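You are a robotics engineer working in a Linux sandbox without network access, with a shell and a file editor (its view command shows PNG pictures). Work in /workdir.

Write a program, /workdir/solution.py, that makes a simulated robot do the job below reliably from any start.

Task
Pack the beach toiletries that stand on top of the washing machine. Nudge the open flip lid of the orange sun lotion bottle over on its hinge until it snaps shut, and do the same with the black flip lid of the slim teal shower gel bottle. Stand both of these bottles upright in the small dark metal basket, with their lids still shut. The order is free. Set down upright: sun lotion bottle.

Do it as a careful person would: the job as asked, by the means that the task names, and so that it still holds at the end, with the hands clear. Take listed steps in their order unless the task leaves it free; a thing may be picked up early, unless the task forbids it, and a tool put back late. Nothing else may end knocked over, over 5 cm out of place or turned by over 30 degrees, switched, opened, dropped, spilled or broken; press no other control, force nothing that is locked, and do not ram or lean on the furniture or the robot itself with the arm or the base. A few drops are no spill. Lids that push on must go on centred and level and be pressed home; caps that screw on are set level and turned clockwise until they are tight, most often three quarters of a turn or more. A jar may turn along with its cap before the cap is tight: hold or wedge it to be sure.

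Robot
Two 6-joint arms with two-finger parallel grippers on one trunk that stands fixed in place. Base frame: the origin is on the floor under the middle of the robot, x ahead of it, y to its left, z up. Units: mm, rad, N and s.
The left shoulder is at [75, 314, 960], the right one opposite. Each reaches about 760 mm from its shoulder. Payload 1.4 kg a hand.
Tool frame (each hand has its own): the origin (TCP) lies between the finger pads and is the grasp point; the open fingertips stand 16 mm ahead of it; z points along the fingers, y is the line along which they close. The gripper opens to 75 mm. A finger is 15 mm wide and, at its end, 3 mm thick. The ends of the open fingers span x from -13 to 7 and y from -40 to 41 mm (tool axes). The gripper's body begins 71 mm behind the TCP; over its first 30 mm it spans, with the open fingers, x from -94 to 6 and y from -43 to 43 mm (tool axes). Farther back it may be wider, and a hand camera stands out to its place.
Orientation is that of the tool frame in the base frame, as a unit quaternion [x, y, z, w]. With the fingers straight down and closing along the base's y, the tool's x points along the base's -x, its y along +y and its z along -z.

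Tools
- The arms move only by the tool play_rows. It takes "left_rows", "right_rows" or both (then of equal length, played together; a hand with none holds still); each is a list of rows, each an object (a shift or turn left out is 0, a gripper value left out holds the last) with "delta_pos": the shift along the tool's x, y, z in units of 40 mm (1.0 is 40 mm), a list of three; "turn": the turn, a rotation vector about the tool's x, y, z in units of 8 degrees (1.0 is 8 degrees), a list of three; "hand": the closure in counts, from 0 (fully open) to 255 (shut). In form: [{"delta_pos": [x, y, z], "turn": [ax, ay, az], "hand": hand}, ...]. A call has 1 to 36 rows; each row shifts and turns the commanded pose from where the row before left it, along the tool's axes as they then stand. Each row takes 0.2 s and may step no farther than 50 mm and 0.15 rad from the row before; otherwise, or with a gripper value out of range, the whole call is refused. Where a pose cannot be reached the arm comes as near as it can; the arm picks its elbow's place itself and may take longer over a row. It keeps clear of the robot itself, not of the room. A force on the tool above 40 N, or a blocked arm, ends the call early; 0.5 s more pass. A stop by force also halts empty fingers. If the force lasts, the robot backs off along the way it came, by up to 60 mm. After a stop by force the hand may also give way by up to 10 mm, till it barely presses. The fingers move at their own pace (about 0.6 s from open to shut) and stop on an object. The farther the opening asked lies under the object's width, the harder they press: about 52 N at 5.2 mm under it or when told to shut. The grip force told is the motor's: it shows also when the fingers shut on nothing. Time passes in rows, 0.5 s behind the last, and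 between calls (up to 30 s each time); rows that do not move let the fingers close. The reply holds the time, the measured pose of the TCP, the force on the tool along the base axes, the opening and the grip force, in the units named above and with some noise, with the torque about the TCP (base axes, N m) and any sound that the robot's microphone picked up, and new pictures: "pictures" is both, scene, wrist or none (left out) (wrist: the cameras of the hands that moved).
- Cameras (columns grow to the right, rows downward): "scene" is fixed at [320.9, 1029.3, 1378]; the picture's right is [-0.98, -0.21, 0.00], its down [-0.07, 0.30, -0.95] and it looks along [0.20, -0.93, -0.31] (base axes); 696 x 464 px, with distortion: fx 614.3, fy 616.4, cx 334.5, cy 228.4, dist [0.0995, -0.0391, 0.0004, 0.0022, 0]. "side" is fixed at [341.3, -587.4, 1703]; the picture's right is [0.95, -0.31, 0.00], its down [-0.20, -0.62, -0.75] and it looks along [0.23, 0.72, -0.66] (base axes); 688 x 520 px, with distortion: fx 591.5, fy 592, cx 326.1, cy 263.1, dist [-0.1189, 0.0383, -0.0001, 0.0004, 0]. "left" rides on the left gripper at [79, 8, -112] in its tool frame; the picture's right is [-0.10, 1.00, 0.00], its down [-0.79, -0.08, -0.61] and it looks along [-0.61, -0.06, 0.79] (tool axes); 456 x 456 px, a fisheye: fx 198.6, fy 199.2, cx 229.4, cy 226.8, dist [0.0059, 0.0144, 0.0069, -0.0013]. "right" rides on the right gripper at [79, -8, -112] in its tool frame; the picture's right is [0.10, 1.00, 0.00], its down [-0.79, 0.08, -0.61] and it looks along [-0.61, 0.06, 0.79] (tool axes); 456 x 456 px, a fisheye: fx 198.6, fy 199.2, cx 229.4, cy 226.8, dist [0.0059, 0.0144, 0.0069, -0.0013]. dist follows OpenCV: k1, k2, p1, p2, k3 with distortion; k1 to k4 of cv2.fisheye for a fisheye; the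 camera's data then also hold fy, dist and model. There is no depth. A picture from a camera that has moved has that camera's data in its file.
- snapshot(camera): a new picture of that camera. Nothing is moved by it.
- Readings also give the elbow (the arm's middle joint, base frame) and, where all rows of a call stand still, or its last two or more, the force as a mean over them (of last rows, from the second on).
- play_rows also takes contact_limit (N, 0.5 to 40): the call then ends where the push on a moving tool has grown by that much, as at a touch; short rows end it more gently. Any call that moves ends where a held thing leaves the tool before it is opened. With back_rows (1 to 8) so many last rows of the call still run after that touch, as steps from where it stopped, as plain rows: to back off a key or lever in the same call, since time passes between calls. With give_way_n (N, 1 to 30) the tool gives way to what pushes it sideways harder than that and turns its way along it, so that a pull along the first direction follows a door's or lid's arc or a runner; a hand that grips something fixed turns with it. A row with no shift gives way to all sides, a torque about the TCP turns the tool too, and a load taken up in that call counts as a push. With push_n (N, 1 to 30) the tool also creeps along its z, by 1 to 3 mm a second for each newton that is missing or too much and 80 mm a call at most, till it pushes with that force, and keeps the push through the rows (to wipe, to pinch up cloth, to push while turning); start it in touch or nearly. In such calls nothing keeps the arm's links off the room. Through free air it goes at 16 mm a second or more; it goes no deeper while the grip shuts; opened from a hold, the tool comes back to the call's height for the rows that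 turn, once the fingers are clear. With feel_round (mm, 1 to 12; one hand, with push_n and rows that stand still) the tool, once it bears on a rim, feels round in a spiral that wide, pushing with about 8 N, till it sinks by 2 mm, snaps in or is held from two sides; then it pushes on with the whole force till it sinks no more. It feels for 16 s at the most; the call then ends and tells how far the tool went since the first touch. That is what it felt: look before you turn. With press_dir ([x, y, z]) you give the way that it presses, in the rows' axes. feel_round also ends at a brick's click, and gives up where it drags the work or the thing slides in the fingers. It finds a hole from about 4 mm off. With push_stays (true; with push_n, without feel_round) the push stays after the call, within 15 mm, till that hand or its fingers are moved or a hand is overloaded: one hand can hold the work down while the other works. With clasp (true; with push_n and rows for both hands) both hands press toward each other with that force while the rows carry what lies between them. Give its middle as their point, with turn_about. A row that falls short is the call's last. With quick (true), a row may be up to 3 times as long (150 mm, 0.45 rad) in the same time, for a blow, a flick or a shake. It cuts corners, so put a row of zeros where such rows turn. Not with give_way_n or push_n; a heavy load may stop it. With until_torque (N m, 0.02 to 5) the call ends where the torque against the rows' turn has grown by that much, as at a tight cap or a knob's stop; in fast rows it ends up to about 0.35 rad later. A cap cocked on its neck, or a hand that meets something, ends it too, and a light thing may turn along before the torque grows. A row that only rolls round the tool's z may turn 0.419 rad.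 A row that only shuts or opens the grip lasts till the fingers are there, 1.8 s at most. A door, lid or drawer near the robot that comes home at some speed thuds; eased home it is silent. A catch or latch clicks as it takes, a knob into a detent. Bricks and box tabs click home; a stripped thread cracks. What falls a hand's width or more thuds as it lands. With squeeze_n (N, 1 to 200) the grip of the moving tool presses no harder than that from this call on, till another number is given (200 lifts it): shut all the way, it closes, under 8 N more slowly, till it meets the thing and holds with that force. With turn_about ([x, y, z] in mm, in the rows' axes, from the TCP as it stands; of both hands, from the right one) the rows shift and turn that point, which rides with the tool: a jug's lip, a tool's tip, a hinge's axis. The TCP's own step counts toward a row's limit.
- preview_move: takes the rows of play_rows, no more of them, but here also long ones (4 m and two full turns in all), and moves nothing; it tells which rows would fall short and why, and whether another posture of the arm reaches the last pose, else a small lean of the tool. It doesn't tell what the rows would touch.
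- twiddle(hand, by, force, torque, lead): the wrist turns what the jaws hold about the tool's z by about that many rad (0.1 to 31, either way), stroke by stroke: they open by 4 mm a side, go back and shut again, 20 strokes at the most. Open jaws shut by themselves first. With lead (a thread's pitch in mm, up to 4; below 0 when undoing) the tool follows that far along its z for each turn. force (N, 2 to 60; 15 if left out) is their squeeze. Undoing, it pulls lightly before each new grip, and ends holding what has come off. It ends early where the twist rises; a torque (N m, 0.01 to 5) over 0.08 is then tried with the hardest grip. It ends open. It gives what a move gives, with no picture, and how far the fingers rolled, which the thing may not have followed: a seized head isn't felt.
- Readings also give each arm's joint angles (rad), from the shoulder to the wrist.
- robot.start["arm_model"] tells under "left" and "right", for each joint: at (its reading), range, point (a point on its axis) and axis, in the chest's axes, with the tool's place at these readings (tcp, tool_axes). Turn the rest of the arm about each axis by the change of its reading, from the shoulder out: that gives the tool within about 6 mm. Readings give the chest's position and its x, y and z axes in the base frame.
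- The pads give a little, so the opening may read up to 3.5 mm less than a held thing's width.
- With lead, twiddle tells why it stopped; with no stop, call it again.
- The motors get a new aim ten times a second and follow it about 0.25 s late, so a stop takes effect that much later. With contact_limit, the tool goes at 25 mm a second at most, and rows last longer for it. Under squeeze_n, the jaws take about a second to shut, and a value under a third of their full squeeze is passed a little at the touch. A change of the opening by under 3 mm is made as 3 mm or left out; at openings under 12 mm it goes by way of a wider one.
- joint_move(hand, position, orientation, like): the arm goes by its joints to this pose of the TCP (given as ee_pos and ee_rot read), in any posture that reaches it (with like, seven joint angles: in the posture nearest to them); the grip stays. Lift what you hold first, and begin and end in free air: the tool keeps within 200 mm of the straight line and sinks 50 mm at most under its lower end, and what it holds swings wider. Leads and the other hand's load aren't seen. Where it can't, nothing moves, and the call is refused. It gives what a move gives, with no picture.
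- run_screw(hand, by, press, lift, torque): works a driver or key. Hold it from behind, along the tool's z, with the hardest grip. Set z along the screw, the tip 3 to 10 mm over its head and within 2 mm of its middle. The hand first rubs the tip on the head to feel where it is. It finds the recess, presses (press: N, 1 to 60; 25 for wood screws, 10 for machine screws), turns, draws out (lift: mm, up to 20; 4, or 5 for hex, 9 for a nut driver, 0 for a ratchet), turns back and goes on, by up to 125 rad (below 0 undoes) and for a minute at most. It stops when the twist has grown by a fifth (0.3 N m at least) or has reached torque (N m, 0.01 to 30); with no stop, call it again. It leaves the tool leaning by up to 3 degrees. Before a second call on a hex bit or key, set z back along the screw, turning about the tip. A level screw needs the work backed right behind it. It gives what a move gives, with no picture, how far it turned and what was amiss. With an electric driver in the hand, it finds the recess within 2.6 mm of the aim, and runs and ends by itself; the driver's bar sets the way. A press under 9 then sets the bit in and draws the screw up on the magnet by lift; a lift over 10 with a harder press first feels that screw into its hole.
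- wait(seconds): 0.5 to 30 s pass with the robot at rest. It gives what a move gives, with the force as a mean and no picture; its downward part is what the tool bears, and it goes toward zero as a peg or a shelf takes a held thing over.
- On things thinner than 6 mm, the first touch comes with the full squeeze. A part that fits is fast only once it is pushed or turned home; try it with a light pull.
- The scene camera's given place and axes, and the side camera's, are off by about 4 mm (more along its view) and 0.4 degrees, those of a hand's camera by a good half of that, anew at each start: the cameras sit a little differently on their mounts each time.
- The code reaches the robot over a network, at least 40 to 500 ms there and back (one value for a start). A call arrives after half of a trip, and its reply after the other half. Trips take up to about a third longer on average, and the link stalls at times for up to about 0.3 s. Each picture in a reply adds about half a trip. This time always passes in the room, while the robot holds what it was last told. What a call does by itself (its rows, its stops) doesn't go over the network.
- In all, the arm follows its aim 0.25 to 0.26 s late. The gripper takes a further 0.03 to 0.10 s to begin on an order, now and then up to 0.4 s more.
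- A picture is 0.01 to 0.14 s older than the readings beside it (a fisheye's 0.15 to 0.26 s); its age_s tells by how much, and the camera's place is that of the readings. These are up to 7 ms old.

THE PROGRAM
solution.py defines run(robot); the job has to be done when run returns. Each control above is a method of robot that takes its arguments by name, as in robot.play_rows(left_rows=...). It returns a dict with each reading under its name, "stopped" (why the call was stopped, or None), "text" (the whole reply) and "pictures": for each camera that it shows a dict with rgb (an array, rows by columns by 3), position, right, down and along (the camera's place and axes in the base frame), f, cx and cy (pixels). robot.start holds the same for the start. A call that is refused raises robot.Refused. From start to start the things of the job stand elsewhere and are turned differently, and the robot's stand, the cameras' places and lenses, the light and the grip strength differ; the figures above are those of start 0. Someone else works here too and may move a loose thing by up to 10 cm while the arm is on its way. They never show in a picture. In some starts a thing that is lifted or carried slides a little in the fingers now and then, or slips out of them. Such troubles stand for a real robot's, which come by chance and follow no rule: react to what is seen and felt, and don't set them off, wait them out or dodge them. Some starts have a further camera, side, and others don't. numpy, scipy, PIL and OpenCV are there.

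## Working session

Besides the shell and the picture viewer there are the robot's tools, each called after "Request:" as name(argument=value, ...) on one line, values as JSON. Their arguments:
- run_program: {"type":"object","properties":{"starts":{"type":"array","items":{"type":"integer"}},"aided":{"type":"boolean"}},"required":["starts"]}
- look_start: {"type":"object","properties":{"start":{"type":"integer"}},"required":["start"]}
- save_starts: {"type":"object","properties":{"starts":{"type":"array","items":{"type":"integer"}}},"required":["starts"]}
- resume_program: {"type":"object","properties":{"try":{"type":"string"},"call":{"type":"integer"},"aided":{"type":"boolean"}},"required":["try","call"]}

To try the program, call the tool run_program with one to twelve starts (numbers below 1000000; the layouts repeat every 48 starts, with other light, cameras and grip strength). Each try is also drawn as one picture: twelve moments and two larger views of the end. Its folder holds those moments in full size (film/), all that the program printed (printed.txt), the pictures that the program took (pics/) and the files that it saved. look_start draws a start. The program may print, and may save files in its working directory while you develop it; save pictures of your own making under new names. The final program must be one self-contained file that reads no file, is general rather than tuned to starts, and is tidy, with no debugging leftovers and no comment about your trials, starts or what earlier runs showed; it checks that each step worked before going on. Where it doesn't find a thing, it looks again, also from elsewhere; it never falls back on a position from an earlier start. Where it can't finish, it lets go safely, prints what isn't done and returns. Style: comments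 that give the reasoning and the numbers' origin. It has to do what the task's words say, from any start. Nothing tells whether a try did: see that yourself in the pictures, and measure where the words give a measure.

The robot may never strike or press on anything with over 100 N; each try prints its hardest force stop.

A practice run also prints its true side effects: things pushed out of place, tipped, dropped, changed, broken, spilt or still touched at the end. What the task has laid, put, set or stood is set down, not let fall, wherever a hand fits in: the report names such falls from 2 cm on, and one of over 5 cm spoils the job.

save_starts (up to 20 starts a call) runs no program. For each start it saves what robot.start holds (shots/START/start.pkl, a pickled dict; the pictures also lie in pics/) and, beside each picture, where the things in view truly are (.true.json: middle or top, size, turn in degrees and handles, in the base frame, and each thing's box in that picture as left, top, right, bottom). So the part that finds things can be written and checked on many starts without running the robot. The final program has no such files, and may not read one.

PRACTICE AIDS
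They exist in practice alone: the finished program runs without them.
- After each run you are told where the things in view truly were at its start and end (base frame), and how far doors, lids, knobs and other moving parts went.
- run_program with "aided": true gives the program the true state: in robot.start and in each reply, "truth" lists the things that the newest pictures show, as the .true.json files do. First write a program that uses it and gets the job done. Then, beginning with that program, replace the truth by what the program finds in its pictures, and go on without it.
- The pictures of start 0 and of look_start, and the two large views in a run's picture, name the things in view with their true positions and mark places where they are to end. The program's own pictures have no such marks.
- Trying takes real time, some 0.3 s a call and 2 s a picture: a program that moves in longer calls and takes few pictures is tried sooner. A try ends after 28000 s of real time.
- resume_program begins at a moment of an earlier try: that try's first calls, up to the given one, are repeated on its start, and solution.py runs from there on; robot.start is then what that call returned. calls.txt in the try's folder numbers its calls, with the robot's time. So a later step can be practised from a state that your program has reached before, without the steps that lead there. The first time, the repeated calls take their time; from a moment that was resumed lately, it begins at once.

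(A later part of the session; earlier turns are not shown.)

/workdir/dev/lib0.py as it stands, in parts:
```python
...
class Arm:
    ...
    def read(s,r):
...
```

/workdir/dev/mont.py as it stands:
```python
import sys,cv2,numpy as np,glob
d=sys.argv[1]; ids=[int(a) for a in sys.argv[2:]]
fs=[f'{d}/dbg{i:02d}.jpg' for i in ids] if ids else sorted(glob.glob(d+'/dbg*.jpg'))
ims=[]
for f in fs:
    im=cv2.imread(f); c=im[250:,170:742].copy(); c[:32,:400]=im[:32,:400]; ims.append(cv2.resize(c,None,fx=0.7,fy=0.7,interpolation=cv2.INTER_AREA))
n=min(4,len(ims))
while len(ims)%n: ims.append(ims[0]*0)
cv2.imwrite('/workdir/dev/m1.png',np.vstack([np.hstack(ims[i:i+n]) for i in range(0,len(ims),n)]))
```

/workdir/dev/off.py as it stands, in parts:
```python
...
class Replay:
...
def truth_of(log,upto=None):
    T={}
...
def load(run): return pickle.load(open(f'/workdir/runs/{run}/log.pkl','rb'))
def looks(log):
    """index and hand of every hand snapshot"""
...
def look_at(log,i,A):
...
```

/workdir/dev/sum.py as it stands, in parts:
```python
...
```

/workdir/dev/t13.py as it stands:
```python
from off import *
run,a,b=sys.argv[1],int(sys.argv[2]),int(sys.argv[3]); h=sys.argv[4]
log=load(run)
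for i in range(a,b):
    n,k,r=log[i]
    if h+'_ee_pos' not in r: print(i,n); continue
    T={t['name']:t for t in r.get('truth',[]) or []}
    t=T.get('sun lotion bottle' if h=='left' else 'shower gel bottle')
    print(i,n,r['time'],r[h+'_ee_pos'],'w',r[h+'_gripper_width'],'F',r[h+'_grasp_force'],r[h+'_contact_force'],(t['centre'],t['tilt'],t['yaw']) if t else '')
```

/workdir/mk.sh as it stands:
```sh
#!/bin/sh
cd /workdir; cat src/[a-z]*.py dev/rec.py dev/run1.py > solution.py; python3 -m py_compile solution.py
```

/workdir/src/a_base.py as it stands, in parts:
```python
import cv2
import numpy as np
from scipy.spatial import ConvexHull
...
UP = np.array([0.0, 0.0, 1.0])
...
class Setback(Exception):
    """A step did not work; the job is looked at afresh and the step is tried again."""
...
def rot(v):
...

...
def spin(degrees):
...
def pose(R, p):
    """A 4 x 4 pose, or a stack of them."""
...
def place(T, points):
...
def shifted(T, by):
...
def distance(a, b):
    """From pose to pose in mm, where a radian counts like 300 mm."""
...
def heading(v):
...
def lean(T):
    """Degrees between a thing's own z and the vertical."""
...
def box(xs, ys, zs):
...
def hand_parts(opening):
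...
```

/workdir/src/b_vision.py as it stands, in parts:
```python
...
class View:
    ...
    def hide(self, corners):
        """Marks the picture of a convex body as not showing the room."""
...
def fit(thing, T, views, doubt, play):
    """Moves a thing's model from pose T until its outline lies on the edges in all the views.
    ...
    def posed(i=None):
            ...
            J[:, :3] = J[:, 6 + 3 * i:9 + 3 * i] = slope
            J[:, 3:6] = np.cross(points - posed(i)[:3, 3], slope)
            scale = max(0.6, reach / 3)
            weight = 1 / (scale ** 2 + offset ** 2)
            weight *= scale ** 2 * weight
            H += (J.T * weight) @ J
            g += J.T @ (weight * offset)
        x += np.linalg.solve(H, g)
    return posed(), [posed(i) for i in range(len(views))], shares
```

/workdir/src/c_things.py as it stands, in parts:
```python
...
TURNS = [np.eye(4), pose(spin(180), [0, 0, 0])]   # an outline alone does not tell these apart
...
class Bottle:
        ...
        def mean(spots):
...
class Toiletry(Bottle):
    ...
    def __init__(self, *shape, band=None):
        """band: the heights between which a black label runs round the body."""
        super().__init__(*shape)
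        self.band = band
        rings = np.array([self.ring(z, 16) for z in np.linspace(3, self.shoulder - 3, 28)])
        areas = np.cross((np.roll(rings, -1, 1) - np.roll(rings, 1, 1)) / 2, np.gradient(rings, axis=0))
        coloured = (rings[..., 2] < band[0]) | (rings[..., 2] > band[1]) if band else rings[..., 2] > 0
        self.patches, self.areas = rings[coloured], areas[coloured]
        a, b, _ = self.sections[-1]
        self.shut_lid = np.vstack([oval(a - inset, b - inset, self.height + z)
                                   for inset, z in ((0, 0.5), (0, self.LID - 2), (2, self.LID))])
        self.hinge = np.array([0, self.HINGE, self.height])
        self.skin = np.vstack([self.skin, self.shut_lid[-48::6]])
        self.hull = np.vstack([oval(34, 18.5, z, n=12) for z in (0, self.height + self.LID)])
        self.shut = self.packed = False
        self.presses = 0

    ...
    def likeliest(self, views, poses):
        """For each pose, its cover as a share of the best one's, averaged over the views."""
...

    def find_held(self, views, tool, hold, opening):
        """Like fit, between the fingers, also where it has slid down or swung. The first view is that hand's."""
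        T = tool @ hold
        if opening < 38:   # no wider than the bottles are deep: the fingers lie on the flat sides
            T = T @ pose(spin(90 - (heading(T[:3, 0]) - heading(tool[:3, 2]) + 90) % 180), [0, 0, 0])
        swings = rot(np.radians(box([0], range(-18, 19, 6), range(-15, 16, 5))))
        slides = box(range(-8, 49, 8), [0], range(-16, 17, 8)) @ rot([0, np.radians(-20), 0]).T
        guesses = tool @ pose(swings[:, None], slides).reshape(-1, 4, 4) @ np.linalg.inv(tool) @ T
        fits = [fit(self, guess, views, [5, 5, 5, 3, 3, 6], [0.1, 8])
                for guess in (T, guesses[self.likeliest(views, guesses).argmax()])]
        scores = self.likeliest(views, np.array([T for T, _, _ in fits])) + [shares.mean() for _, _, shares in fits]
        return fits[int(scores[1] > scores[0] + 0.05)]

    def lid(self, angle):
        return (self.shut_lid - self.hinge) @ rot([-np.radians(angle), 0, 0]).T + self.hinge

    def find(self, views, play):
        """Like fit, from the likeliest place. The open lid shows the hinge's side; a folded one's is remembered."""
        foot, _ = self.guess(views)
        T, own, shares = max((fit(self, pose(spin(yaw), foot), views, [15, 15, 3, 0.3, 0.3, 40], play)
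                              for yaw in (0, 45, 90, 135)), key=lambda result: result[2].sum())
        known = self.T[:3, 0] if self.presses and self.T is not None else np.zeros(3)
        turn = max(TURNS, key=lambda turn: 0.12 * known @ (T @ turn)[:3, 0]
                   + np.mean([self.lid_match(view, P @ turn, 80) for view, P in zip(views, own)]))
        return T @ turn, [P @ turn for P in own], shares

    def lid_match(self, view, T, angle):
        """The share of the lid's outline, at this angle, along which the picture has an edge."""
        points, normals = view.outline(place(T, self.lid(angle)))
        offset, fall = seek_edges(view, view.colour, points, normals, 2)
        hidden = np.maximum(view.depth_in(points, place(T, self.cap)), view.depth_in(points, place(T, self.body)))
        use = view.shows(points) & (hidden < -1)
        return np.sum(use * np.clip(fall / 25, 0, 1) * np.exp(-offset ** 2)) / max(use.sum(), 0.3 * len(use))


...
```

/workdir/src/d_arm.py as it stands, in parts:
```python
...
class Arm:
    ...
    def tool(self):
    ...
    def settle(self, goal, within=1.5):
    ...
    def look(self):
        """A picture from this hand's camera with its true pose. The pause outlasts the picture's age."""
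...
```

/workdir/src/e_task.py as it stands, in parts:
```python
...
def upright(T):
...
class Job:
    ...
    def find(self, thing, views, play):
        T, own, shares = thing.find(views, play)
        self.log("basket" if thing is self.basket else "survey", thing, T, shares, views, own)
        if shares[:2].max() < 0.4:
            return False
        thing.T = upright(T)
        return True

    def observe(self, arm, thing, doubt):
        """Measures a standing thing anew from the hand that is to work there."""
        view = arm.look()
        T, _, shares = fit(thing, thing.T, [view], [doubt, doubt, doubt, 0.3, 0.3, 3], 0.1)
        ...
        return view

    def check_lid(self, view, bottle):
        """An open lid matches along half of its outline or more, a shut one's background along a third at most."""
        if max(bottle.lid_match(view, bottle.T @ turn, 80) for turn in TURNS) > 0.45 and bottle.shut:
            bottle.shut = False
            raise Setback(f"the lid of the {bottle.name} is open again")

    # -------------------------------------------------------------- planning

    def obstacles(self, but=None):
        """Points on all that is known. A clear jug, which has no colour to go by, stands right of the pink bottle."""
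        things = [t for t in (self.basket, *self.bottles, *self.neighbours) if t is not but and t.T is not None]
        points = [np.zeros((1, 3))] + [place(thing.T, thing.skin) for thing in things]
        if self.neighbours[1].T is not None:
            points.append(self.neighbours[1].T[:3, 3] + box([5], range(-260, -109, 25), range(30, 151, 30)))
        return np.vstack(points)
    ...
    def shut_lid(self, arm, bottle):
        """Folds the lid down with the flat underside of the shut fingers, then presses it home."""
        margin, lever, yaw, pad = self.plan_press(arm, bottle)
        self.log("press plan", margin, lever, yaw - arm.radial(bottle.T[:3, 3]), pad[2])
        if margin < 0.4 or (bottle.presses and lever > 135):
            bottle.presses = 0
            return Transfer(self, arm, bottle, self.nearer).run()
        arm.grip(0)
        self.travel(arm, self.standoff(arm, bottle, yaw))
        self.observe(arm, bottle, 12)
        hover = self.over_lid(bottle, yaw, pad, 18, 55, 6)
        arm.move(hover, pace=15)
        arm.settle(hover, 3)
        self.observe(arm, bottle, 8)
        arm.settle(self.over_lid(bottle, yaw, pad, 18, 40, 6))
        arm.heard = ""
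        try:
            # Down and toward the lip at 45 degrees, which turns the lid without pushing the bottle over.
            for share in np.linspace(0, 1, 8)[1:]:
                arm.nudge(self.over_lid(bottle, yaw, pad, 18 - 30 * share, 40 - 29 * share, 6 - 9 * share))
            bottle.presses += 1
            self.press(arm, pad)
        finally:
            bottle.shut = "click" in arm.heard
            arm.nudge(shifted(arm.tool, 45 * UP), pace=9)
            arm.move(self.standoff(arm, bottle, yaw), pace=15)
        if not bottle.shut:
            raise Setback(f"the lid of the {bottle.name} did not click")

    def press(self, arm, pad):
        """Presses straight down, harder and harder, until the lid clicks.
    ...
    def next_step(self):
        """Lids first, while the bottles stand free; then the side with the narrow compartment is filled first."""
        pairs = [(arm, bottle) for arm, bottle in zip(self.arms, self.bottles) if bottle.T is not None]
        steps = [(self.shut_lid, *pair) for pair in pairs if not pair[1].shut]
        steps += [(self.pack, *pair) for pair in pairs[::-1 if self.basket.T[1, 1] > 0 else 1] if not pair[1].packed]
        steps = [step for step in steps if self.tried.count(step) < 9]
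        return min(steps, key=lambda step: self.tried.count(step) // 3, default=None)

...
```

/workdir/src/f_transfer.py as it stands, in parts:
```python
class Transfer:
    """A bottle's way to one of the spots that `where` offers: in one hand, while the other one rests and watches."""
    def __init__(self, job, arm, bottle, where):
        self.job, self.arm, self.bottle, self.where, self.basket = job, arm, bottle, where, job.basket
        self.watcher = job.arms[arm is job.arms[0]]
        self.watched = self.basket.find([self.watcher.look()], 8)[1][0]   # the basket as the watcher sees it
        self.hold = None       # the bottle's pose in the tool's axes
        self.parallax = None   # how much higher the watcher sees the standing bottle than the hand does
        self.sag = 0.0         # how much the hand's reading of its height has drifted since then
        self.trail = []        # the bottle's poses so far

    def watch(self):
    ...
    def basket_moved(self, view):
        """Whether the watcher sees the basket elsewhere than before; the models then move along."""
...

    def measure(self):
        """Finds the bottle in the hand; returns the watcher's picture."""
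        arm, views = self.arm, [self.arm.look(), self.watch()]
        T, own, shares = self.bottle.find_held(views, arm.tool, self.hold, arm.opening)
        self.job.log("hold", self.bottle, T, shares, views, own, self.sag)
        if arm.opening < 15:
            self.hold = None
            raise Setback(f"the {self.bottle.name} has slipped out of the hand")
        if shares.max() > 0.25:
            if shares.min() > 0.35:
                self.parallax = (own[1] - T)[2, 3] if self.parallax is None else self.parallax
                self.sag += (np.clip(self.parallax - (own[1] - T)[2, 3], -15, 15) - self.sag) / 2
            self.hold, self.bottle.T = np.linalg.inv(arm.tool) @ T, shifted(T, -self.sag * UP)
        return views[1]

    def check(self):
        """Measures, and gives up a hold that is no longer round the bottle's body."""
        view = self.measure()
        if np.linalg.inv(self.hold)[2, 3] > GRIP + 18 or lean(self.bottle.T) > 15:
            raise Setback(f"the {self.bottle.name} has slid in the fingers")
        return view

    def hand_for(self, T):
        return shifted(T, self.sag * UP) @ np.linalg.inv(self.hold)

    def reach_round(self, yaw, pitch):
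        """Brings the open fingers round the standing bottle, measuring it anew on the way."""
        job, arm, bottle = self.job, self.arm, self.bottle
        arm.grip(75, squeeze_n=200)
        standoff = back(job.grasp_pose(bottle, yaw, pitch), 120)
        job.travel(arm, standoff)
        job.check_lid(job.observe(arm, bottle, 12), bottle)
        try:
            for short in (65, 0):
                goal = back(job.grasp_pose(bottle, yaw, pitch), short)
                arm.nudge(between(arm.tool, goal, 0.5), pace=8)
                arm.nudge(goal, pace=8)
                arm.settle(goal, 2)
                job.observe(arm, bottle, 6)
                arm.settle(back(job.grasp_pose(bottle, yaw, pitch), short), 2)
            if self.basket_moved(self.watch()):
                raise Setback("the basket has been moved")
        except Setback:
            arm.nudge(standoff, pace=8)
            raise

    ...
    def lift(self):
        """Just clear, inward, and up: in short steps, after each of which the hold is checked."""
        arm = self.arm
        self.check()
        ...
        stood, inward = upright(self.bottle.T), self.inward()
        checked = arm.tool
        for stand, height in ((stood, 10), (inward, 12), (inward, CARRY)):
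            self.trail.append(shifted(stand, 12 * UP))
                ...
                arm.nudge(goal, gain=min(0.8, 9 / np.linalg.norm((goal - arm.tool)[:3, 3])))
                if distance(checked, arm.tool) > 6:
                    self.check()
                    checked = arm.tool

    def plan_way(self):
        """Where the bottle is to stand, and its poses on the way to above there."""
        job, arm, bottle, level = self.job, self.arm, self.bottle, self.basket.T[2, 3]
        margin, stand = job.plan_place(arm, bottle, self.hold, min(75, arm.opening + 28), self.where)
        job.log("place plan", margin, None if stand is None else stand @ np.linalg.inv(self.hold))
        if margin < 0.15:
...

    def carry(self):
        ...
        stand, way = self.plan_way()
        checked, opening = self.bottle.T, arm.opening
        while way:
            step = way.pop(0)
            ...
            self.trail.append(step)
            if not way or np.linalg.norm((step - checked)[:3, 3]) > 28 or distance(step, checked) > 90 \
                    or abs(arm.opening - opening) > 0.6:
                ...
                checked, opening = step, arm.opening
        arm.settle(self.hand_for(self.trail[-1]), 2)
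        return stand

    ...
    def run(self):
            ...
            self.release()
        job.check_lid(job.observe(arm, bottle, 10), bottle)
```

Request:
run_program(starts=[3,0], aided=true)

```text
start 3: the program ran to its end; ended at 629 s after 402 calls; force stops 0; side effects: none; picture: runs/023_start3/film.png
truly, at the start (base frame, mm): orange sun lotion bottle flip lid middle [549.0, 301.0, 1016.0], turned to 80.0 degrees (shut 0.0, open 150.0); teal shower gel bottle flip lid middle [531.0, -118.0, 1036.0], turned to 80.0 degrees (shut 0.0, open 150.0); sun lotion bottle middle [562.0, 295.0, 926.0], turned 67.0 degrees; top basket top [587.0, 99.0, 854.0], turned 112.0 degrees; shower gel bottle middle [517.0, -117.0, 936.0], turned -93.0 degrees; tumble dryer water tank middle [548.0, -362.0, 768.0], slid to 0.0 (shut 0.0, open 200.0); washing machine start button middle [494.0, -175.0, 760.0], slid to -0.0 (shut 0.0, open 2.0); tumble dryer program dial middle [466.0, -545.0, 776.0], turned to 0.0 degrees (shut 0.0, open 315.0); washing machine power button middle [494.0, -70.0, 760.0], slid to -0.0 (shut 0.0, open 2.0); washing machine soap drawer middle [577.0, 266.0, 770.0], slid to 0.0 (shut 0.0, open 200.0); washing machine program dial middle [486.0, 85.0, 776.0], turned to 0.0 degrees (shut 0.0, open 315.0); wire basket middle [587.0, 99.0, 902.0], turned 112.0 degrees; t-shirt middle [767.0, -504.0, 880.0], its own corners [[713.0, -349.0, 858.0], [829.0, -342.0, 855.0], [685.0, -449.0, 856.0], [851.0, -446.0, 861.0]], 26% lying open; tumble dryer power button middle [474.0, -700.0, 760.0], slid to -0.0 (shut 0.0, open 2.0)
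truly, at the end (base frame, mm): orange sun lotion bottle flip lid middle [640.0, 144.0, 1010.0], turned to -0.0 degrees (shut 0.0, open 150.0); teal shower gel bottle flip lid middle [552.0, 67.0, 1030.0], turned to -0.0 degrees (shut 0.0, open 150.0); sun lotion bottle middle [640.0, 144.0, 930.0], turned -40.0 degrees; top basket top [587.0, 99.0, 854.0], turned 112.0 degrees; shower gel bottle middle [552.0, 67.0, 940.0], turned -89.0 degrees; wire basket middle [587.0, 99.0, 902.0], turned 112.0 degrees; laundry liquid bottle cap middle [780.0, 250.0, 1043.0], turned -90.0 degrees; washing machine start button middle [494.0, -175.0, 760.0], slid to -0.0 (shut 0.0, open 2.0); washing machine soap drawer middle [577.0, 266.0, 770.0], slid to 0.0 (shut 0.0, open 200.0); washing machine program dial middle [486.0, 85.0, 776.0], turned to 0.0 degrees (shut 0.0, open 315.0); tumble dryer water tank middle [548.0, -362.0, 768.0], slid to 0.0 (shut 0.0, open 200.0); fabric conditioner bottle cap middle [780.0, 110.0, 1043.0], turned -90.0 degrees; washing machine power button middle [494.0, -70.0, 760.0], slid to -0.0 (shut 0.0, open 2.0); laundry liquid bottle middle [780.0, 250.0, 950.0], turned -90.0 degrees
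truly, parts that move: orange sun lotion bottle flip lid turns from 0 (shut) to 150 (open) degrees: 80 at the start, -0 to 80 on the way, -0 at the end; teal shower gel bottle flip lid turns from 0 (shut) to 150 (open) degrees: 80 at the start, -0 to 80 on the way, -0 at the end; tumble dryer water tank slides from 0 (shut) to 200 (open) mm: 0 at the start, 0 to 0 on the way, 0 at the end; washing machine start button slides from 0 (shut) to 2 (open) mm: -0 at the start, -0 to -0 on the way, -0 at the end; tumble dryer program dial turns from 0 (shut) to 315 (open) degrees: 0 at the start, 0 to 0 on the way, 0 at the end; washing machine power button slides from 0 (shut) to 2 (open) mm: -0 at the start, -0 to -0 on the way, -0 at the end; washing machine soap drawer slides from 0 (shut) to 200 (open) mm: 0 at the start, 0 to 0 on the way, 0 at the end; washing machine program dial turns from 0 (shut) to 315 (open) degrees: 0 at the start, 0 to 0 on the way, 0 at the end
Done: both bottles stand shut in the basket.

start 0: the program ran to its end; ended at 762 s after 726 calls; force stops 0; side effects: none; picture: runs/023_start0/film.png
truly, at the start (base frame, mm): orange sun lotion bottle flip lid middle [593.0, 368.0, 1016.0], turned to 80.0 degrees (shut 0.0, open 150.0); teal shower gel bottle flip lid middle [674.0, -169.0, 1036.0], turned to 80.0 degrees (shut 0.0, open 150.0); sun lotion bottle middle [593.0, 353.0, 926.0], turned 2.0 degrees; top basket top [673.0, 124.0, 854.0], turned -166.0 degrees; shower gel bottle middle [667.0, -182.0, 936.0], turned -28.0 degrees; washing machine start button middle [544.0, -175.0, 760.0], slid to -0.0 (shut 0.0, open 2.0); tumble dryer water tank middle [598.0, -362.0, 768.0], slid to 0.0 (shut 0.0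, open 200.0); tumble dryer program dial middle [516.0, -545.0, 776.0], turned to 0.0 degrees (shut 0.0, open 315.0); washing machine power button middle [544.0, -70.0, 760.0], slid to -0.0 (shut 0.0, open 2.0); washing machine program dial middle [536.0, 85.0, 776.0], turned to 0.0 degrees (shut 0.0, open 315.0); tumble dryer power button middle [524.0, -700.0, 760.0], slid to -0.0 (shut 0.0, open 2.0)
truly, at the end (base frame, mm): orange sun lotion bottle flip lid middle [692.0, 189.0, 1010.0], turned to -0.0 degrees (shut 0.0, open 150.0); teal shower gel bottle flip lid middle [664.0, 95.0, 1030.0], turned to -0.0 degrees (shut 0.0, open 150.0); sun lotion bottle middle [692.0, 189.0, 930.0], turned 6.0 degrees; top basket top [673.0, 124.0, 854.0], turned -166.0 degrees; shower gel bottle middle [664.0, 95.0, 940.0], turned 37.0 degrees; wire basket middle [672.0, 124.0, 902.0], turned -166.0 degrees; washing machine program dial middle [536.0, 85.0, 776.0], turned to 0.0 degrees (shut 0.0, open 315.0); washing machine start button middle [544.0, -175.0, 760.0], slid to -0.0 (shut 0.0, open 2.0); washing machine soap drawer middle [627.0, 266.0, 770.0], slid to 0.0 (shut 0.0, open 200.0); laundry liquid bottle cap middle [830.0, 250.0, 1043.0], turned -90.0 degrees; tumble dryer water tank middle [598.0, -362.0, 768.0], slid to 0.0 (shut 0.0, open 200.0); washing machine power button middle [544.0, -70.0, 760.0], slid to -0.0 (shut 0.0, open 2.0)
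truly, parts that move: orange sun lotion bottle flip lid turns from 0 (shut) to 150 (open) degrees: 80 at the start, -0 to 80 on the way, -0 at the end; teal shower gel bottle flip lid turns from 0 (shut) to 150 (open) degrees: 80 at the start, -0 to 80 on the way, -0 at the end; washing machine start button slides from 0 (shut) to 2 (open) mm: -0 at the start, -0 to -0 on the way, -0 at the end; tumble dryer water tank slides from 0 (shut) to 200 (open) mm: 0 at the start, 0 to 0 on the way, 0 at the end; tumble dryer program dial turns from 0 (shut) to 315 (open) degrees: 0 at the start, 0 to 0 on the way, 0 at the end; washing machine power button slides from 0 (shut) to 2 (open) mm: -0 at the start, -0 to -0 on the way, -0 at the end; washing machine program dial turns from 0 (shut) to 315 (open) degrees: 0 at the start, 0 to 0 on the way, 0 at the end; tumble dryer power button slides from 0 (shut) to 2 (open) mm: -0 at the start, -0 to -0 on the way, -0 at the end
Setback: the lid of the sun lotion bottle is open again.
Setback: there is no room to move the sun lotion bottle.
Setback: the fingers slid off the lid.
Setback: the shower gel bottle has slid in the fingers.
Setback: there is no room to move the sun lotion bottle.
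Setback: the left arm fell short: stopped in row 5 (left hand): the arm was blocked (hand on something outside); the commanded pose is now the measured one.
Setback: there is no room to move the sun lotion bottle.
Setback: the left arm fell short: stopped in row 5 (left hand): the arm was blocked (hand on something outside); the commanded pose is now the measured one.
Setback: there is no room to move the sun lotion bottle.
Setback: the left arm fell short: stopped in row 5 (left hand): the arm was blocked (hand on something outside); the commanded pose is now the measured one.
Not done: the lid of the sun lotion bottle is not known to be shut.
```

```bash
cd /workdir; python3 dev/sum.py 023; grep -B2 "open again" runs/023_start0/detail.txt | cut -c1-200; grep -B7 "trouble" runs/023_start0/detail.txt | grep -v watch | sed 's/ lidm.*//; s/\.0\([],]\)/\1/g' | cut -c1-170; ls -l --time-style=full-iso runs/023_start*/{solution.py,log.pkl} | awk '{print $7,$9}'
```

```text
023_start0 L1.0; L1.0; G0.76/a2; P0.80; C16; 239 S:the lid of the sun lotion bottle is open again; L1.0; G-1/a2; 248 S:there is no room to move the sun lotion bottle; L1.0; 279 S:the fingers slid off the lid; G1.0/a2; 345 T:the shower gel bottle has slid in the fingers; 374 S:the shower gel bottle has slid in the fingers; G1.0/a0; P0.99; C33; L1.0; G-1/a9; 580 S:there is no room to move the sun lotion bottle; L1.0; 612  {'stopped in row 5 (left hand)': 'the arm was blocked (hand on someth; 615 S:the left arm fell short: stopped in row 5 (left hand): the a; L1.0; G-1/a8; 625 S:there is no room to move the sun lotion bottle; L1.0; 664  {'stopped in row 5 (left hand)': 'the arm was blocked (hand on someth; 667 S:the left arm fell short: stopped in row 5 (left hand): the a; L1.0; G-1/a8; 677 S:there is no room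 to move the sun lotion bottle; L1.0; 715  {'stopped in row 5 (left hand)': 'the arm was blocked (hand on someth; 718 S:the left arm fell short: stopped in row 5 (left hand): the a
     u0 0 -1 2 4 13 15 13 14 16 23 37 48 53 54 50 55 56 52 4 0 0 7 0 0 0 1 0 0 0 0 0 0 5 23 9 19 30 42 54 46 53 50 51 50 50 50 53 55 4
023_start3 L1.0; L0.93; G0.89/a8; P0.76; C12; G1.0/a57; P1.00; C51
     u0 3 8 10 11 23 33 42 49 49 44 47 52 51 51 50 57 4 0 0 6 21 15 13 12 18 26 35 44 51 54 51 51 51 52 4
232 hold sun [685.0, 185.0, 863.0] sh [0.59, 0.48] err [-6.0, -3.0, 9.0] yaw 0 lean 0.1 true tilt 1 foot 854.0 lid 0.0 w26.9 sag 1 g126 dbg26 lidm [0.05, 0.08, 0.4, 0.0]
239 observe sun [693.0, 183.0, 867.0] sh [0.48] err [-0.0, -5.0, 13.0] yaw 1 lean 0.1 true tilt 0 foot 854.0 lid -0.0 dbg27 lidm [0.48, 0.13, 0.14, 0.02]
239 setback plan the lid of the sun lotion bottle is open again
318 gripped 30.4
322 hold sho [670, -183, 844] sh [0.42, 0.51] err [5, -1, -6] yaw -1 lean 1.1 true tilt 1 foot 850.0 lid -0.0 w30.4 sag 0 g124 dbg33
328 hold sho [667, -183, 844] sh [0.49, 0.42] err [6, 0, -6] yaw -1 lean 1.3 true tilt 1 foot 850.0 lid -0.0 w30.4 sag 0 g125 dbg34
335 hold sho [669, -185, 852] sh [0.47, 0.54] err [7, -2, -7] yaw -2 lean 0.6 true tilt 1 foot 857.0 lid -0.0 w30.4 sag -0 g125 dbg35
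340 hold sho [677, -191, 861] sh [0.03, 0.6] err [-9, 5, 9] yaw 2 lean 9.8 true tilt 3 foot 850.0 lid 0.0 w27.9 sag 0 g140 dbg36
345 hold sho [667, -168, 855] sh [0.21, 0.47] err [-12, 3, 4] yaw -2 lean 1.8 true tilt 3 foot 850.0 lid 0.0 w27.9 sag 0 g148 dbg37
345 trouble plan the shower gel bottle has slid in the fingers
16:56:21.468834052 runs/023_start0/log.pkl
16:27:12.737061639 runs/023_start0/solution.py
16:51:36.072823621 runs/023_start3/log.pkl
16:27:12.560144490 runs/023_start3/solution.py
```

```bash
cd /workdir; python3 dev/t13.py 023_start0 330 375 right | grep -v -E "snapshot|wait" | cut -c1-125 | head -24; ls -l --time-style=full-iso runs/023_start3/dbg*.jpg | awk '{printf "%s ", substr($7,4,5)}'; echo; ls runs/023_start3/pics/*.png | wc -l; python3 dev/mont.py runs/023_start0 27 35 36 37
```

```text
330 play_rows 354.0 [673.9, -185.2, 973.9] w 30.4 F 30.5 [3.1, 1.4, -3.6] ([662.0, -183.0, 941.0], 1, -28.0)
331 play_rows 354.8 [675.1, -185.6, 976.2] w 30.4 F 30.8 [1.8, 0.1, -4.2] ([663.0, -182.0, 943.0], 1, -28.0)
336 play_rows 359.9 [682.7, -178.8, 1001.7] w 27.9 F 28.5 [2.7, 0.5, -1.7] ([679.0, -183.0, 936.0], 3, -31.0)
341 play_rows 364.8 [686.5, -175.9, 1002.4] w 27.9 F 28.5 [-7.2, -2.4, -2.9] ([680.0, -173.0, 937.0], 3, -31.0)
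350 play_rows 372.4 [686.5, -175.7, 1003.2] w 27.9 F 28.4 [-3.9, -2.5, -2.8] ([680.0, -173.0, 937.0], 4, -31.0)
351 play_rows 373.8 [691.5, -165.1, 1003.6] w 27.9 F 28.1 [0.1, 0.2, 0.4] ([689.0, -167.0, 938.0], 0, -28.0)
352 play_rows 374.6 [691.5, -163.1, 1004.1] w 27.9 F 28.7 [1.4, 0.6, -1.8] ([690.0, -164.0, 939.0], 0, -28.0)
353 play_rows 375.4 [691.4, -163.2, 1003.9] w 27.9 F 27.8 [3.1, 1.6, -1.8] ([690.0, -164.0, 938.0], 0, -28.0)
354 play_rows 376.2 [691.1, -163.7, 1003.7] w 27.9 F 28.1 [8.0, 3.1, -1.5] ([690.0, -165.0, 938.0], 1, -28.0)
355 play_rows 377.0 [690.6, -164.2, 1003.9] w 27.9 F 27.9 [7.2, 3.3, -1.4] ([689.0, -166.0, 938.0], 1, -28.0)
356 play_rows 377.8 [690.6, -165.0, 1002.2] w 27.9 F 28.1 [4.2, 1.8, -2.5] ([688.0, -166.0, 936.0], 1, -28.0)
357 play_rows 378.6 [690.2, -163.7, 1002.6] w 27.9 F 28.2 [-0.3, -2.2, -4.2] ([688.0, -166.0, 937.0], 1, -28.0)
362 play_rows 382.9 [689.7, -162.8, 1002.2] w 27.9 F 28.3 [8.0, 3.2, -2.4] ([689.0, -164.0, 936.0], 1, -28.0)
363 play_rows 383.9 [688.9, -162.4, 1001.7] w 27.9 F 27.7 [7.0, 2.4, -1.9] ([689.0, -164.0, 936.0], 1, -28.0)
364 play_rows 384.9 [688.3, -161.6, 1002.1] w 27.9 F 28.3 [3.8, 0.8, -1.7] ([688.0, -164.0, 937.0], 2, -28.0)
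365 play_rows 385.9 [688.3, -162.0, 1002.5] w 27.9 F 28.5 [0.9, -0.1, -4.5] ([688.0, -163.0, 937.0], 2, -28.0)
370 play_rows 390.6 [688.4, -161.8, 1012.4] w 74.8 F 0.0 [-1.4, -0.8, -2.1] ([693.0, -146.0, 936.0], 0, -28.0)
371 play_rows 391.8 [678.3, -153.9, 1013.5] w 74.8 F 0.1 [10.0, 3.8, -1.2] ([693.0, -146.0, 936.0], 0, -28.0)
372 play_rows 392.9 [662.7, -151.3, 1004.0] w 74.8 F 0.2 [8.9, 4.2, -0.7] ([693.0, -146.0, 936.0], 0, -28.0)
373 play_rows 394.1 [642.5, -139.4, 1005.7] w 74.8 F 0.0 [7.1, 3.2, -0.8] ([693.0, -146.0, 936.0], 0, -28.0)
374 play_rows 395.3 [620.7, -129.7, 1007.8] w 74.8 F 0.0 [1.9, 0.5, 0.4] ([693.0, -146.0, 936.0], 0, -28.0)
27:54 28:01 29:38 29:48 31:36 31:45 31:55 32:17 32:37 33:02 33:20 33:39 34:03 34:23 34:43 35:05 35:52 36:27 37:14 38:01 38:47 39:33 40:10 40:37 42:12 42:35 43:22 43:33 43:45 44:15 44:36 44:58 45:16 45:33 45:49 46:06 46:27 46:45 47:06 47:27 47:46 48:11 48:35 48:59 49:22 49:43 50:57 51:17 
114
```

View /workdir/dev/m1.png

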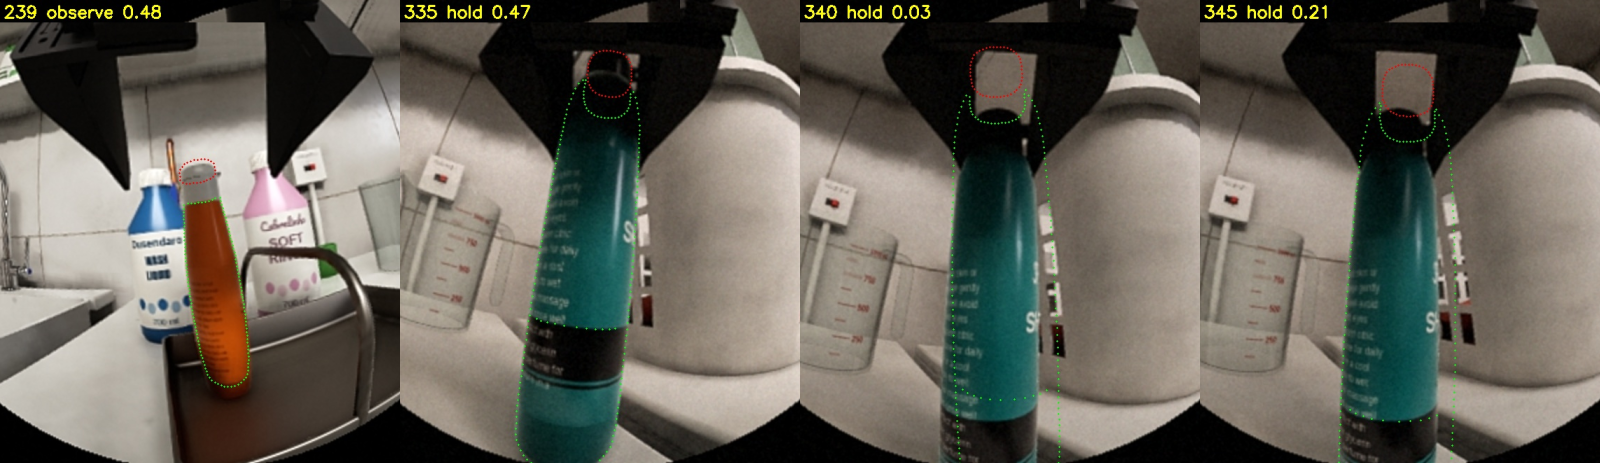

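```bash
cd /workdir; python3 - <<'E'
p='src/c_things.py'; s=open(p).read()
a=s.index("    def find_held(self"); b=s.index("    def lid(self, angle):")
s=s[:a]+'''    def find_held(self, views, tool, hold, opening):
        """Like fit, between the fingers, also where it has slid down or swung. The first view is that hand's."""
        T = tool @ hold
        if opening < 38:   # no wider than the bottles are deep: the fingers lie on the flat sides
            T = T @ pose(spin(90 - (heading(T[:3, 0]) - heading(tool[:3, 2]) + 90) % 180), [0, 0, 0])
        swings = rot(np.radians(box([0], range(-18, 19, 6), range(-15, 16, 5))))
        slides = box(range(-8, 49, 8), [0], range(-16, 25, 8)) @ rot([0, np.radians(-20), 0]).T
        guesses = tool @ pose(swings[:, None], slides).reshape(-1, 4, 4) @ np.linalg.inv(tool) @ T
        guesses = [T, *guesses[np.argsort(-self.likeliest(views, guesses))[[0, 2, 5, 9]]]]
        fits = [fit(self, guess, views, [5, 5, 5, 3, 3, 6], [0.1, 8]) for guess in guesses]
        scores = self.likeliest(views, np.array([T for T, _, _ in fits])) + [shares.mean() for _, _, shares in fits]
        scores[0] += 0.05   # in doubt, it has stayed as it was
        return fits[scores.argmax()]

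'''+s[b:]
open(p,'w').write(s)
E
cat > dev/t16.py <<'E'
from off import *
import time,copy
run=sys.argv[1]; lo,hi=int(sys.argv[2]),int(sys.argv[3])
log=load(run); J=Job(Replay(log)); L=looks(log)
lines=[l.split() for l in open(f'/workdir/runs/{run}/detail.txt')]
out=''; last=None; ims=[]
for l in lines:
    if l[1] not in('hold','observe') or not lo<=int(l[0])<=hi: continue
    i=int(l[0]); k=int(l[2]=='sho'); A=J.arms[k]; B=J.arms[1-k]; b=J.bottles[k]
    if l[1]=='observe': last=i; hold=None; bias=None; continue
    if hold is None:
        v=look_at(log,last,A); t=truth_of(log,last+1)[b.name]
        T=fit(b,pose(spin(t['yaw']),[*t['centre'][:2],850]),[v],[10,10,10,.3,.3,3],.1)[0]; hold=np.linalg.inv(A.tool)@T; out+=f'\n{b.name[:3]}'
    views=[look_at(log,i-2,A),look_at(log,i,B)]; w=views[1]
    for part in hand_parts(A.opening): w.hide(place(A.tool,part))
    if bias is not None: w.pos=w.pos+bias
    t0=time.time(); T,own,sh=b.find_held(views,A.tool,hold,A.opening); hold=np.linalg.inv(A.tool)@T
    if bias is None: bias=(T-own[1])[:3,3]
    tr=truth_of(log,i+1); t=tr[b.name]; e=(place(T,[0,0,b.height/2])-t['centre']).round().astype(int)
    out+=f' [{i} e{e[0]},{e[1]},{e[2]} l{lean(T):.0f}/{t["tilt"]} g{np.linalg.inv(hold)[2,3]:.0f} s{sh[0]*100:.0f}/{sh[1]*100:.0f}]'
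print(run,out,round(time.time()-t0,1))
E
python3 dev/t16.py 023_start0 305 372; python3 dev/t16.py 023_start3 80 402
```

```text
023_start0 
sho [322 e5,-1,-6 l1/1 g124 s45/50] [328 e6,0,-6 l1/1 g125 s50/42] [335 e6,-2,-6 l1/1 g125 s48/58] [340 e6,0,-6 l2/3 g157 s54/55] [345 e7,-3,-6 l3/3 g157 s59/65] [349 e5,-3,-6 l5/3 g157 s48/62] [361 e7,0,-5 l0/1 g157 s55/50] [369 e6,-1,-6 l0/2 g157 s56/78] 0.6
023_start3 
sun [104 e-1,2,0 l4/4 g122 s61/17] [109 e-2,1,0 l2/1 g122 s62/11] [115 e-2,0,0 l1/1 g122 s60/17] [120 e-3,0,-1 l2/0 g123 s62/30] [125 e-3,0,-1 l2/0 g123 s66/24] [131 e-3,0,1 l1/0 g121 s64/23] [136 e-3,0,-1 l1/1 g123 s70/23] [141 e-2,1,-1 l1/1 g123 s65/29] [147 e-2,1,-1 l0/1 g123 s66/28] [157 e-1,4,-2 l4/2 g126 s59/70] [165 e0,4,1 l2/2 g128 s58/74] [175 e2,4,1 l1/0 g130 s67/66] [185 e4,4,1 l1/2 g131 s59/79] [195 e1,4,5 l1/1 g127 s60/59] [205 e1,4,8 l3/1 g124 s56/66] [213 e0,2,7 l2/3 g126 s66/77] [219 e0,2,7 l2/2 g126 s68/70] [238 e1,3,6 l1/2 g126 s57/85]
sho [282 e4,3,2 l0/0 g120 s50/78] [288 e3,3,3 l2/2 g119 s47/75] [295 e3,1,3 l1/1 g119 s48/83] [300 e2,3,3 l2/1 g120 s52/73] [305 e3,3,3 l1/1 g119 s49/73] [310 e2,3,3 l1/1 g120 s54/66] [315 e2,3,3 l0/0 g120 s48/79] [321 e3,4,4 l1/1 g120 s49/77] [326 e2,4,4 l1/1 g119 s53/78] [331 e3,2,4 l1/1 g120 s55/76] [336 e3,3,4 l1/0 g120 s51/82] [341 e2,3,4 l0/0 g120 s53/81] [347 e2,3,4 l1/1 g120 s47/81] [353 e1,4,4 l0/1 g120 s56/74] [359 e1,3,4 l0/1 g119 s56/69] [365 e1,3,5 l0/0 g120 s57/76] [371 e0,3,6 l0/1 g120 s49/74] [388 e4,3,5 l1/1 g120 s45/64] 0.6
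```

```bash
cd /workdir; python3 - <<'E'
p='src/a_base.py'; s=open(p).read(); s=s.replace("import cv2\n","import copy\n\nimport cv2\n",1); open(p,'w').write(s)
p='src/f_transfer.py'; s=open(p).read()
a=s.index("    def measure(self):"); b=s.index("    def check(self):")
s=s[:a]+'''    def measure(self):
        """Finds the bottle in the hand; returns the watcher's picture."""
        arm, near, far = self.arm, self.arm.look(), self.watch()
        views = [near, copy.copy(far)]
        if self.parallax is not None:
            views[1].pos = far.pos + self.parallax
        T, own, shares = self.bottle.find_held(views, arm.tool, self.hold, arm.opening)
        self.job.log("hold", self.bottle, T, shares, views, own, self.sag)
        if arm.opening < 15:
            self.hold = None
            raise Setback(f"the {self.bottle.name} has slipped out of the hand")
        if shares.min() > 0.4 and self.parallax is None:
            self.parallax = (T - own[1])[:3, 3]
        elif shares.min() > 0.4:
            self.sag += (np.clip((T - own[1])[2, 3], -15, 15) - self.sag) / 2
        if shares.max() > 0.25:
            self.hold, self.bottle.T = np.linalg.inv(arm.tool) @ T, shifted(T, -self.sag * UP)
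        self.checked = self.bottle.T, arm.opening
        return far

    def check_due(self, spacing):
        """After so many mm or half a radian, and at once where the fingers have shifted on the bottle."""
        (T, opening), now = self.checked, shifted(self.arm.tool @ self.hold, -self.sag * UP)
        return np.linalg.norm((now - T)[:3, 3]) > spacing or distance(now, T) > 150 or abs(self.arm.opening - opening) > 0.5

'''+s[b:]
s=s.replace("self.parallax = None   # how much higher the watcher sees the standing bottle than the hand does","self.checked = None    # its pose and the fingers' opening when it was last measured\n        self.parallax = None   # from where the watcher saw it to where the hand did, when both first did")
s=s.replace("job.check_lid(job.observe(arm, bottle, 12), bottle)","job.observe(arm, bottle, 12)")
s=s.replace("        job.check_lid(job.observe(arm, bottle, 10), bottle)\n","")
s=s.replace('''        checked = arm.tool
        for stand, height''','''        for stand, height''')
s=s.replace('''                if distance(checked, arm.tool) > 6:
                    self.check()
                    checked = arm.tool
''','''                if self.check_due(22):
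                    self.check()
''')
s=s.replace('''"""Just clear, inward, and up: in short steps, after each of which the hold is checked."""''','''"""Just clear, inward, and up: in short steps, so that a slipping bottle is noticed while it is low."""''')
s=s.replace("        checked, opening = self.bottle.T, arm.opening\n        while way:","        while way:")
a=s.index("            if not way or np.linalg.norm((step - checked)"); b=s.index("        arm.settle(self.hand_for(self.trail[-1]), 2)")
s=s[:a]+'''            if (not way or self.check_due(32)) and self.basket_moved(self.check()):
                stand, way = self.plan_way()
'''+s[b:]
s=s.replace('''        job, arm, bottle, level = self.job, self.arm, self.bottle, self.basket.T[2, 3]
''','''        job, arm, bottle, level = self.job, self.arm, self.bottle, self.basket.T[2, 3]
        bottle.T = shifted(arm.tool @ self.hold, -self.sag * UP)
''')
open(p,'w').write(s)

p='src/e_task.py'; s=open(p).read()
a=s.index("    def check_lid(self"); b=s.index("    # -------------------------------------------------------------- planning")
s=s[:a]+s[b:]
s=s.replace('''        thing.T = upright(T)
        return view
''','''        thing.T = upright(T)
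''')
s=s.replace('''        thing.T = upright(T)
        return True
''','''        thing.T = upright(T)
        # An open lid matches along over half of its outline, the background of a shut one along a quarter.
        if thing in self.bottles and thing.openness(views, own) > 0.45:
            thing.shut = False
        return True
''')
s=s.replace('''        if margin < 0.4 or (bottle.presses and lever > 135):
            bottle.presses = 0
            return Transfer(self, arm, bottle, self.nearer).run()
''','''        if not bottle.packed and not bottle.fetched and (margin < 0.4 or (bottle.presses and lever > 135)):
            Transfer(self, arm, bottle, self.nearer).run()
            bottle.fetched = True
            return
        if margin < 0.15:
            raise Setback(f"there is no room to press the lid of the {bottle.name}")
''')
s=s.replace('''        steps = [(self.shut_lid, *pair) for pair in pairs if not pair[1].shut]''','''        steps = [(self.shut_lid, *pair) for pair in pairs if not pair[1].shut and pair[1].presses < 5]''')
s=s.replace("        return min(steps, key=lambda step: self.tried.count(step) // 3, default=None)","        return min(steps, key=lambda step: self.tried.count(step) // 5, default=None)")
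s=s.replace('''            bottle.presses += 1
            self.press(arm, pad)''','''            self.press(arm, pad)''').replace('''        arm.heard = ""
        try:''','''        arm.heard = ""
        bottle.presses += 1
        try:''')
open(p,'w').write(s)
p='src/c_things.py'; s=open(p).read()
s=s.replace('''        turn = max(TURNS, key=lambda turn: 0.12 * known @ (T @ turn)[:3, 0]
                   + np.mean([self.lid_match(view, P @ turn, 80) for view, P in zip(views, own)]))
''','''        turn = max(TURNS, key=lambda turn: self.openness(views, own @ turn) + 0.12 * known @ (T @ turn)[:3, 0])
''')
s=s.replace('''    def lid_match(self, view, T, angle):''','''    def openness(self, views, poses):
        """How well the views show the lid standing up, at the 80 degrees at which its hinge holds it."""
        return np.mean([self.lid_match(view, T, 80) for view, T in zip(views, poses)])

    def lid_match(self, view, T, angle):''')
s=s.replace("self.shut = self.packed = False","self.shut = self.packed = self.fetched = False")
s=s.replace("[P @ turn for P in own], shares","own @ turn, shares")
open(p,'w').write(s)
p='src/b_vision.py'; s=open(p).read()
s=s.replace("return posed(), [posed(i) for i in range(len(views))], shares","return posed(), np.array([posed(i) for i in range(len(views))]), shares"); open(p,'w').write(s)
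E
./mk.sh
```

```text
(no output)
```

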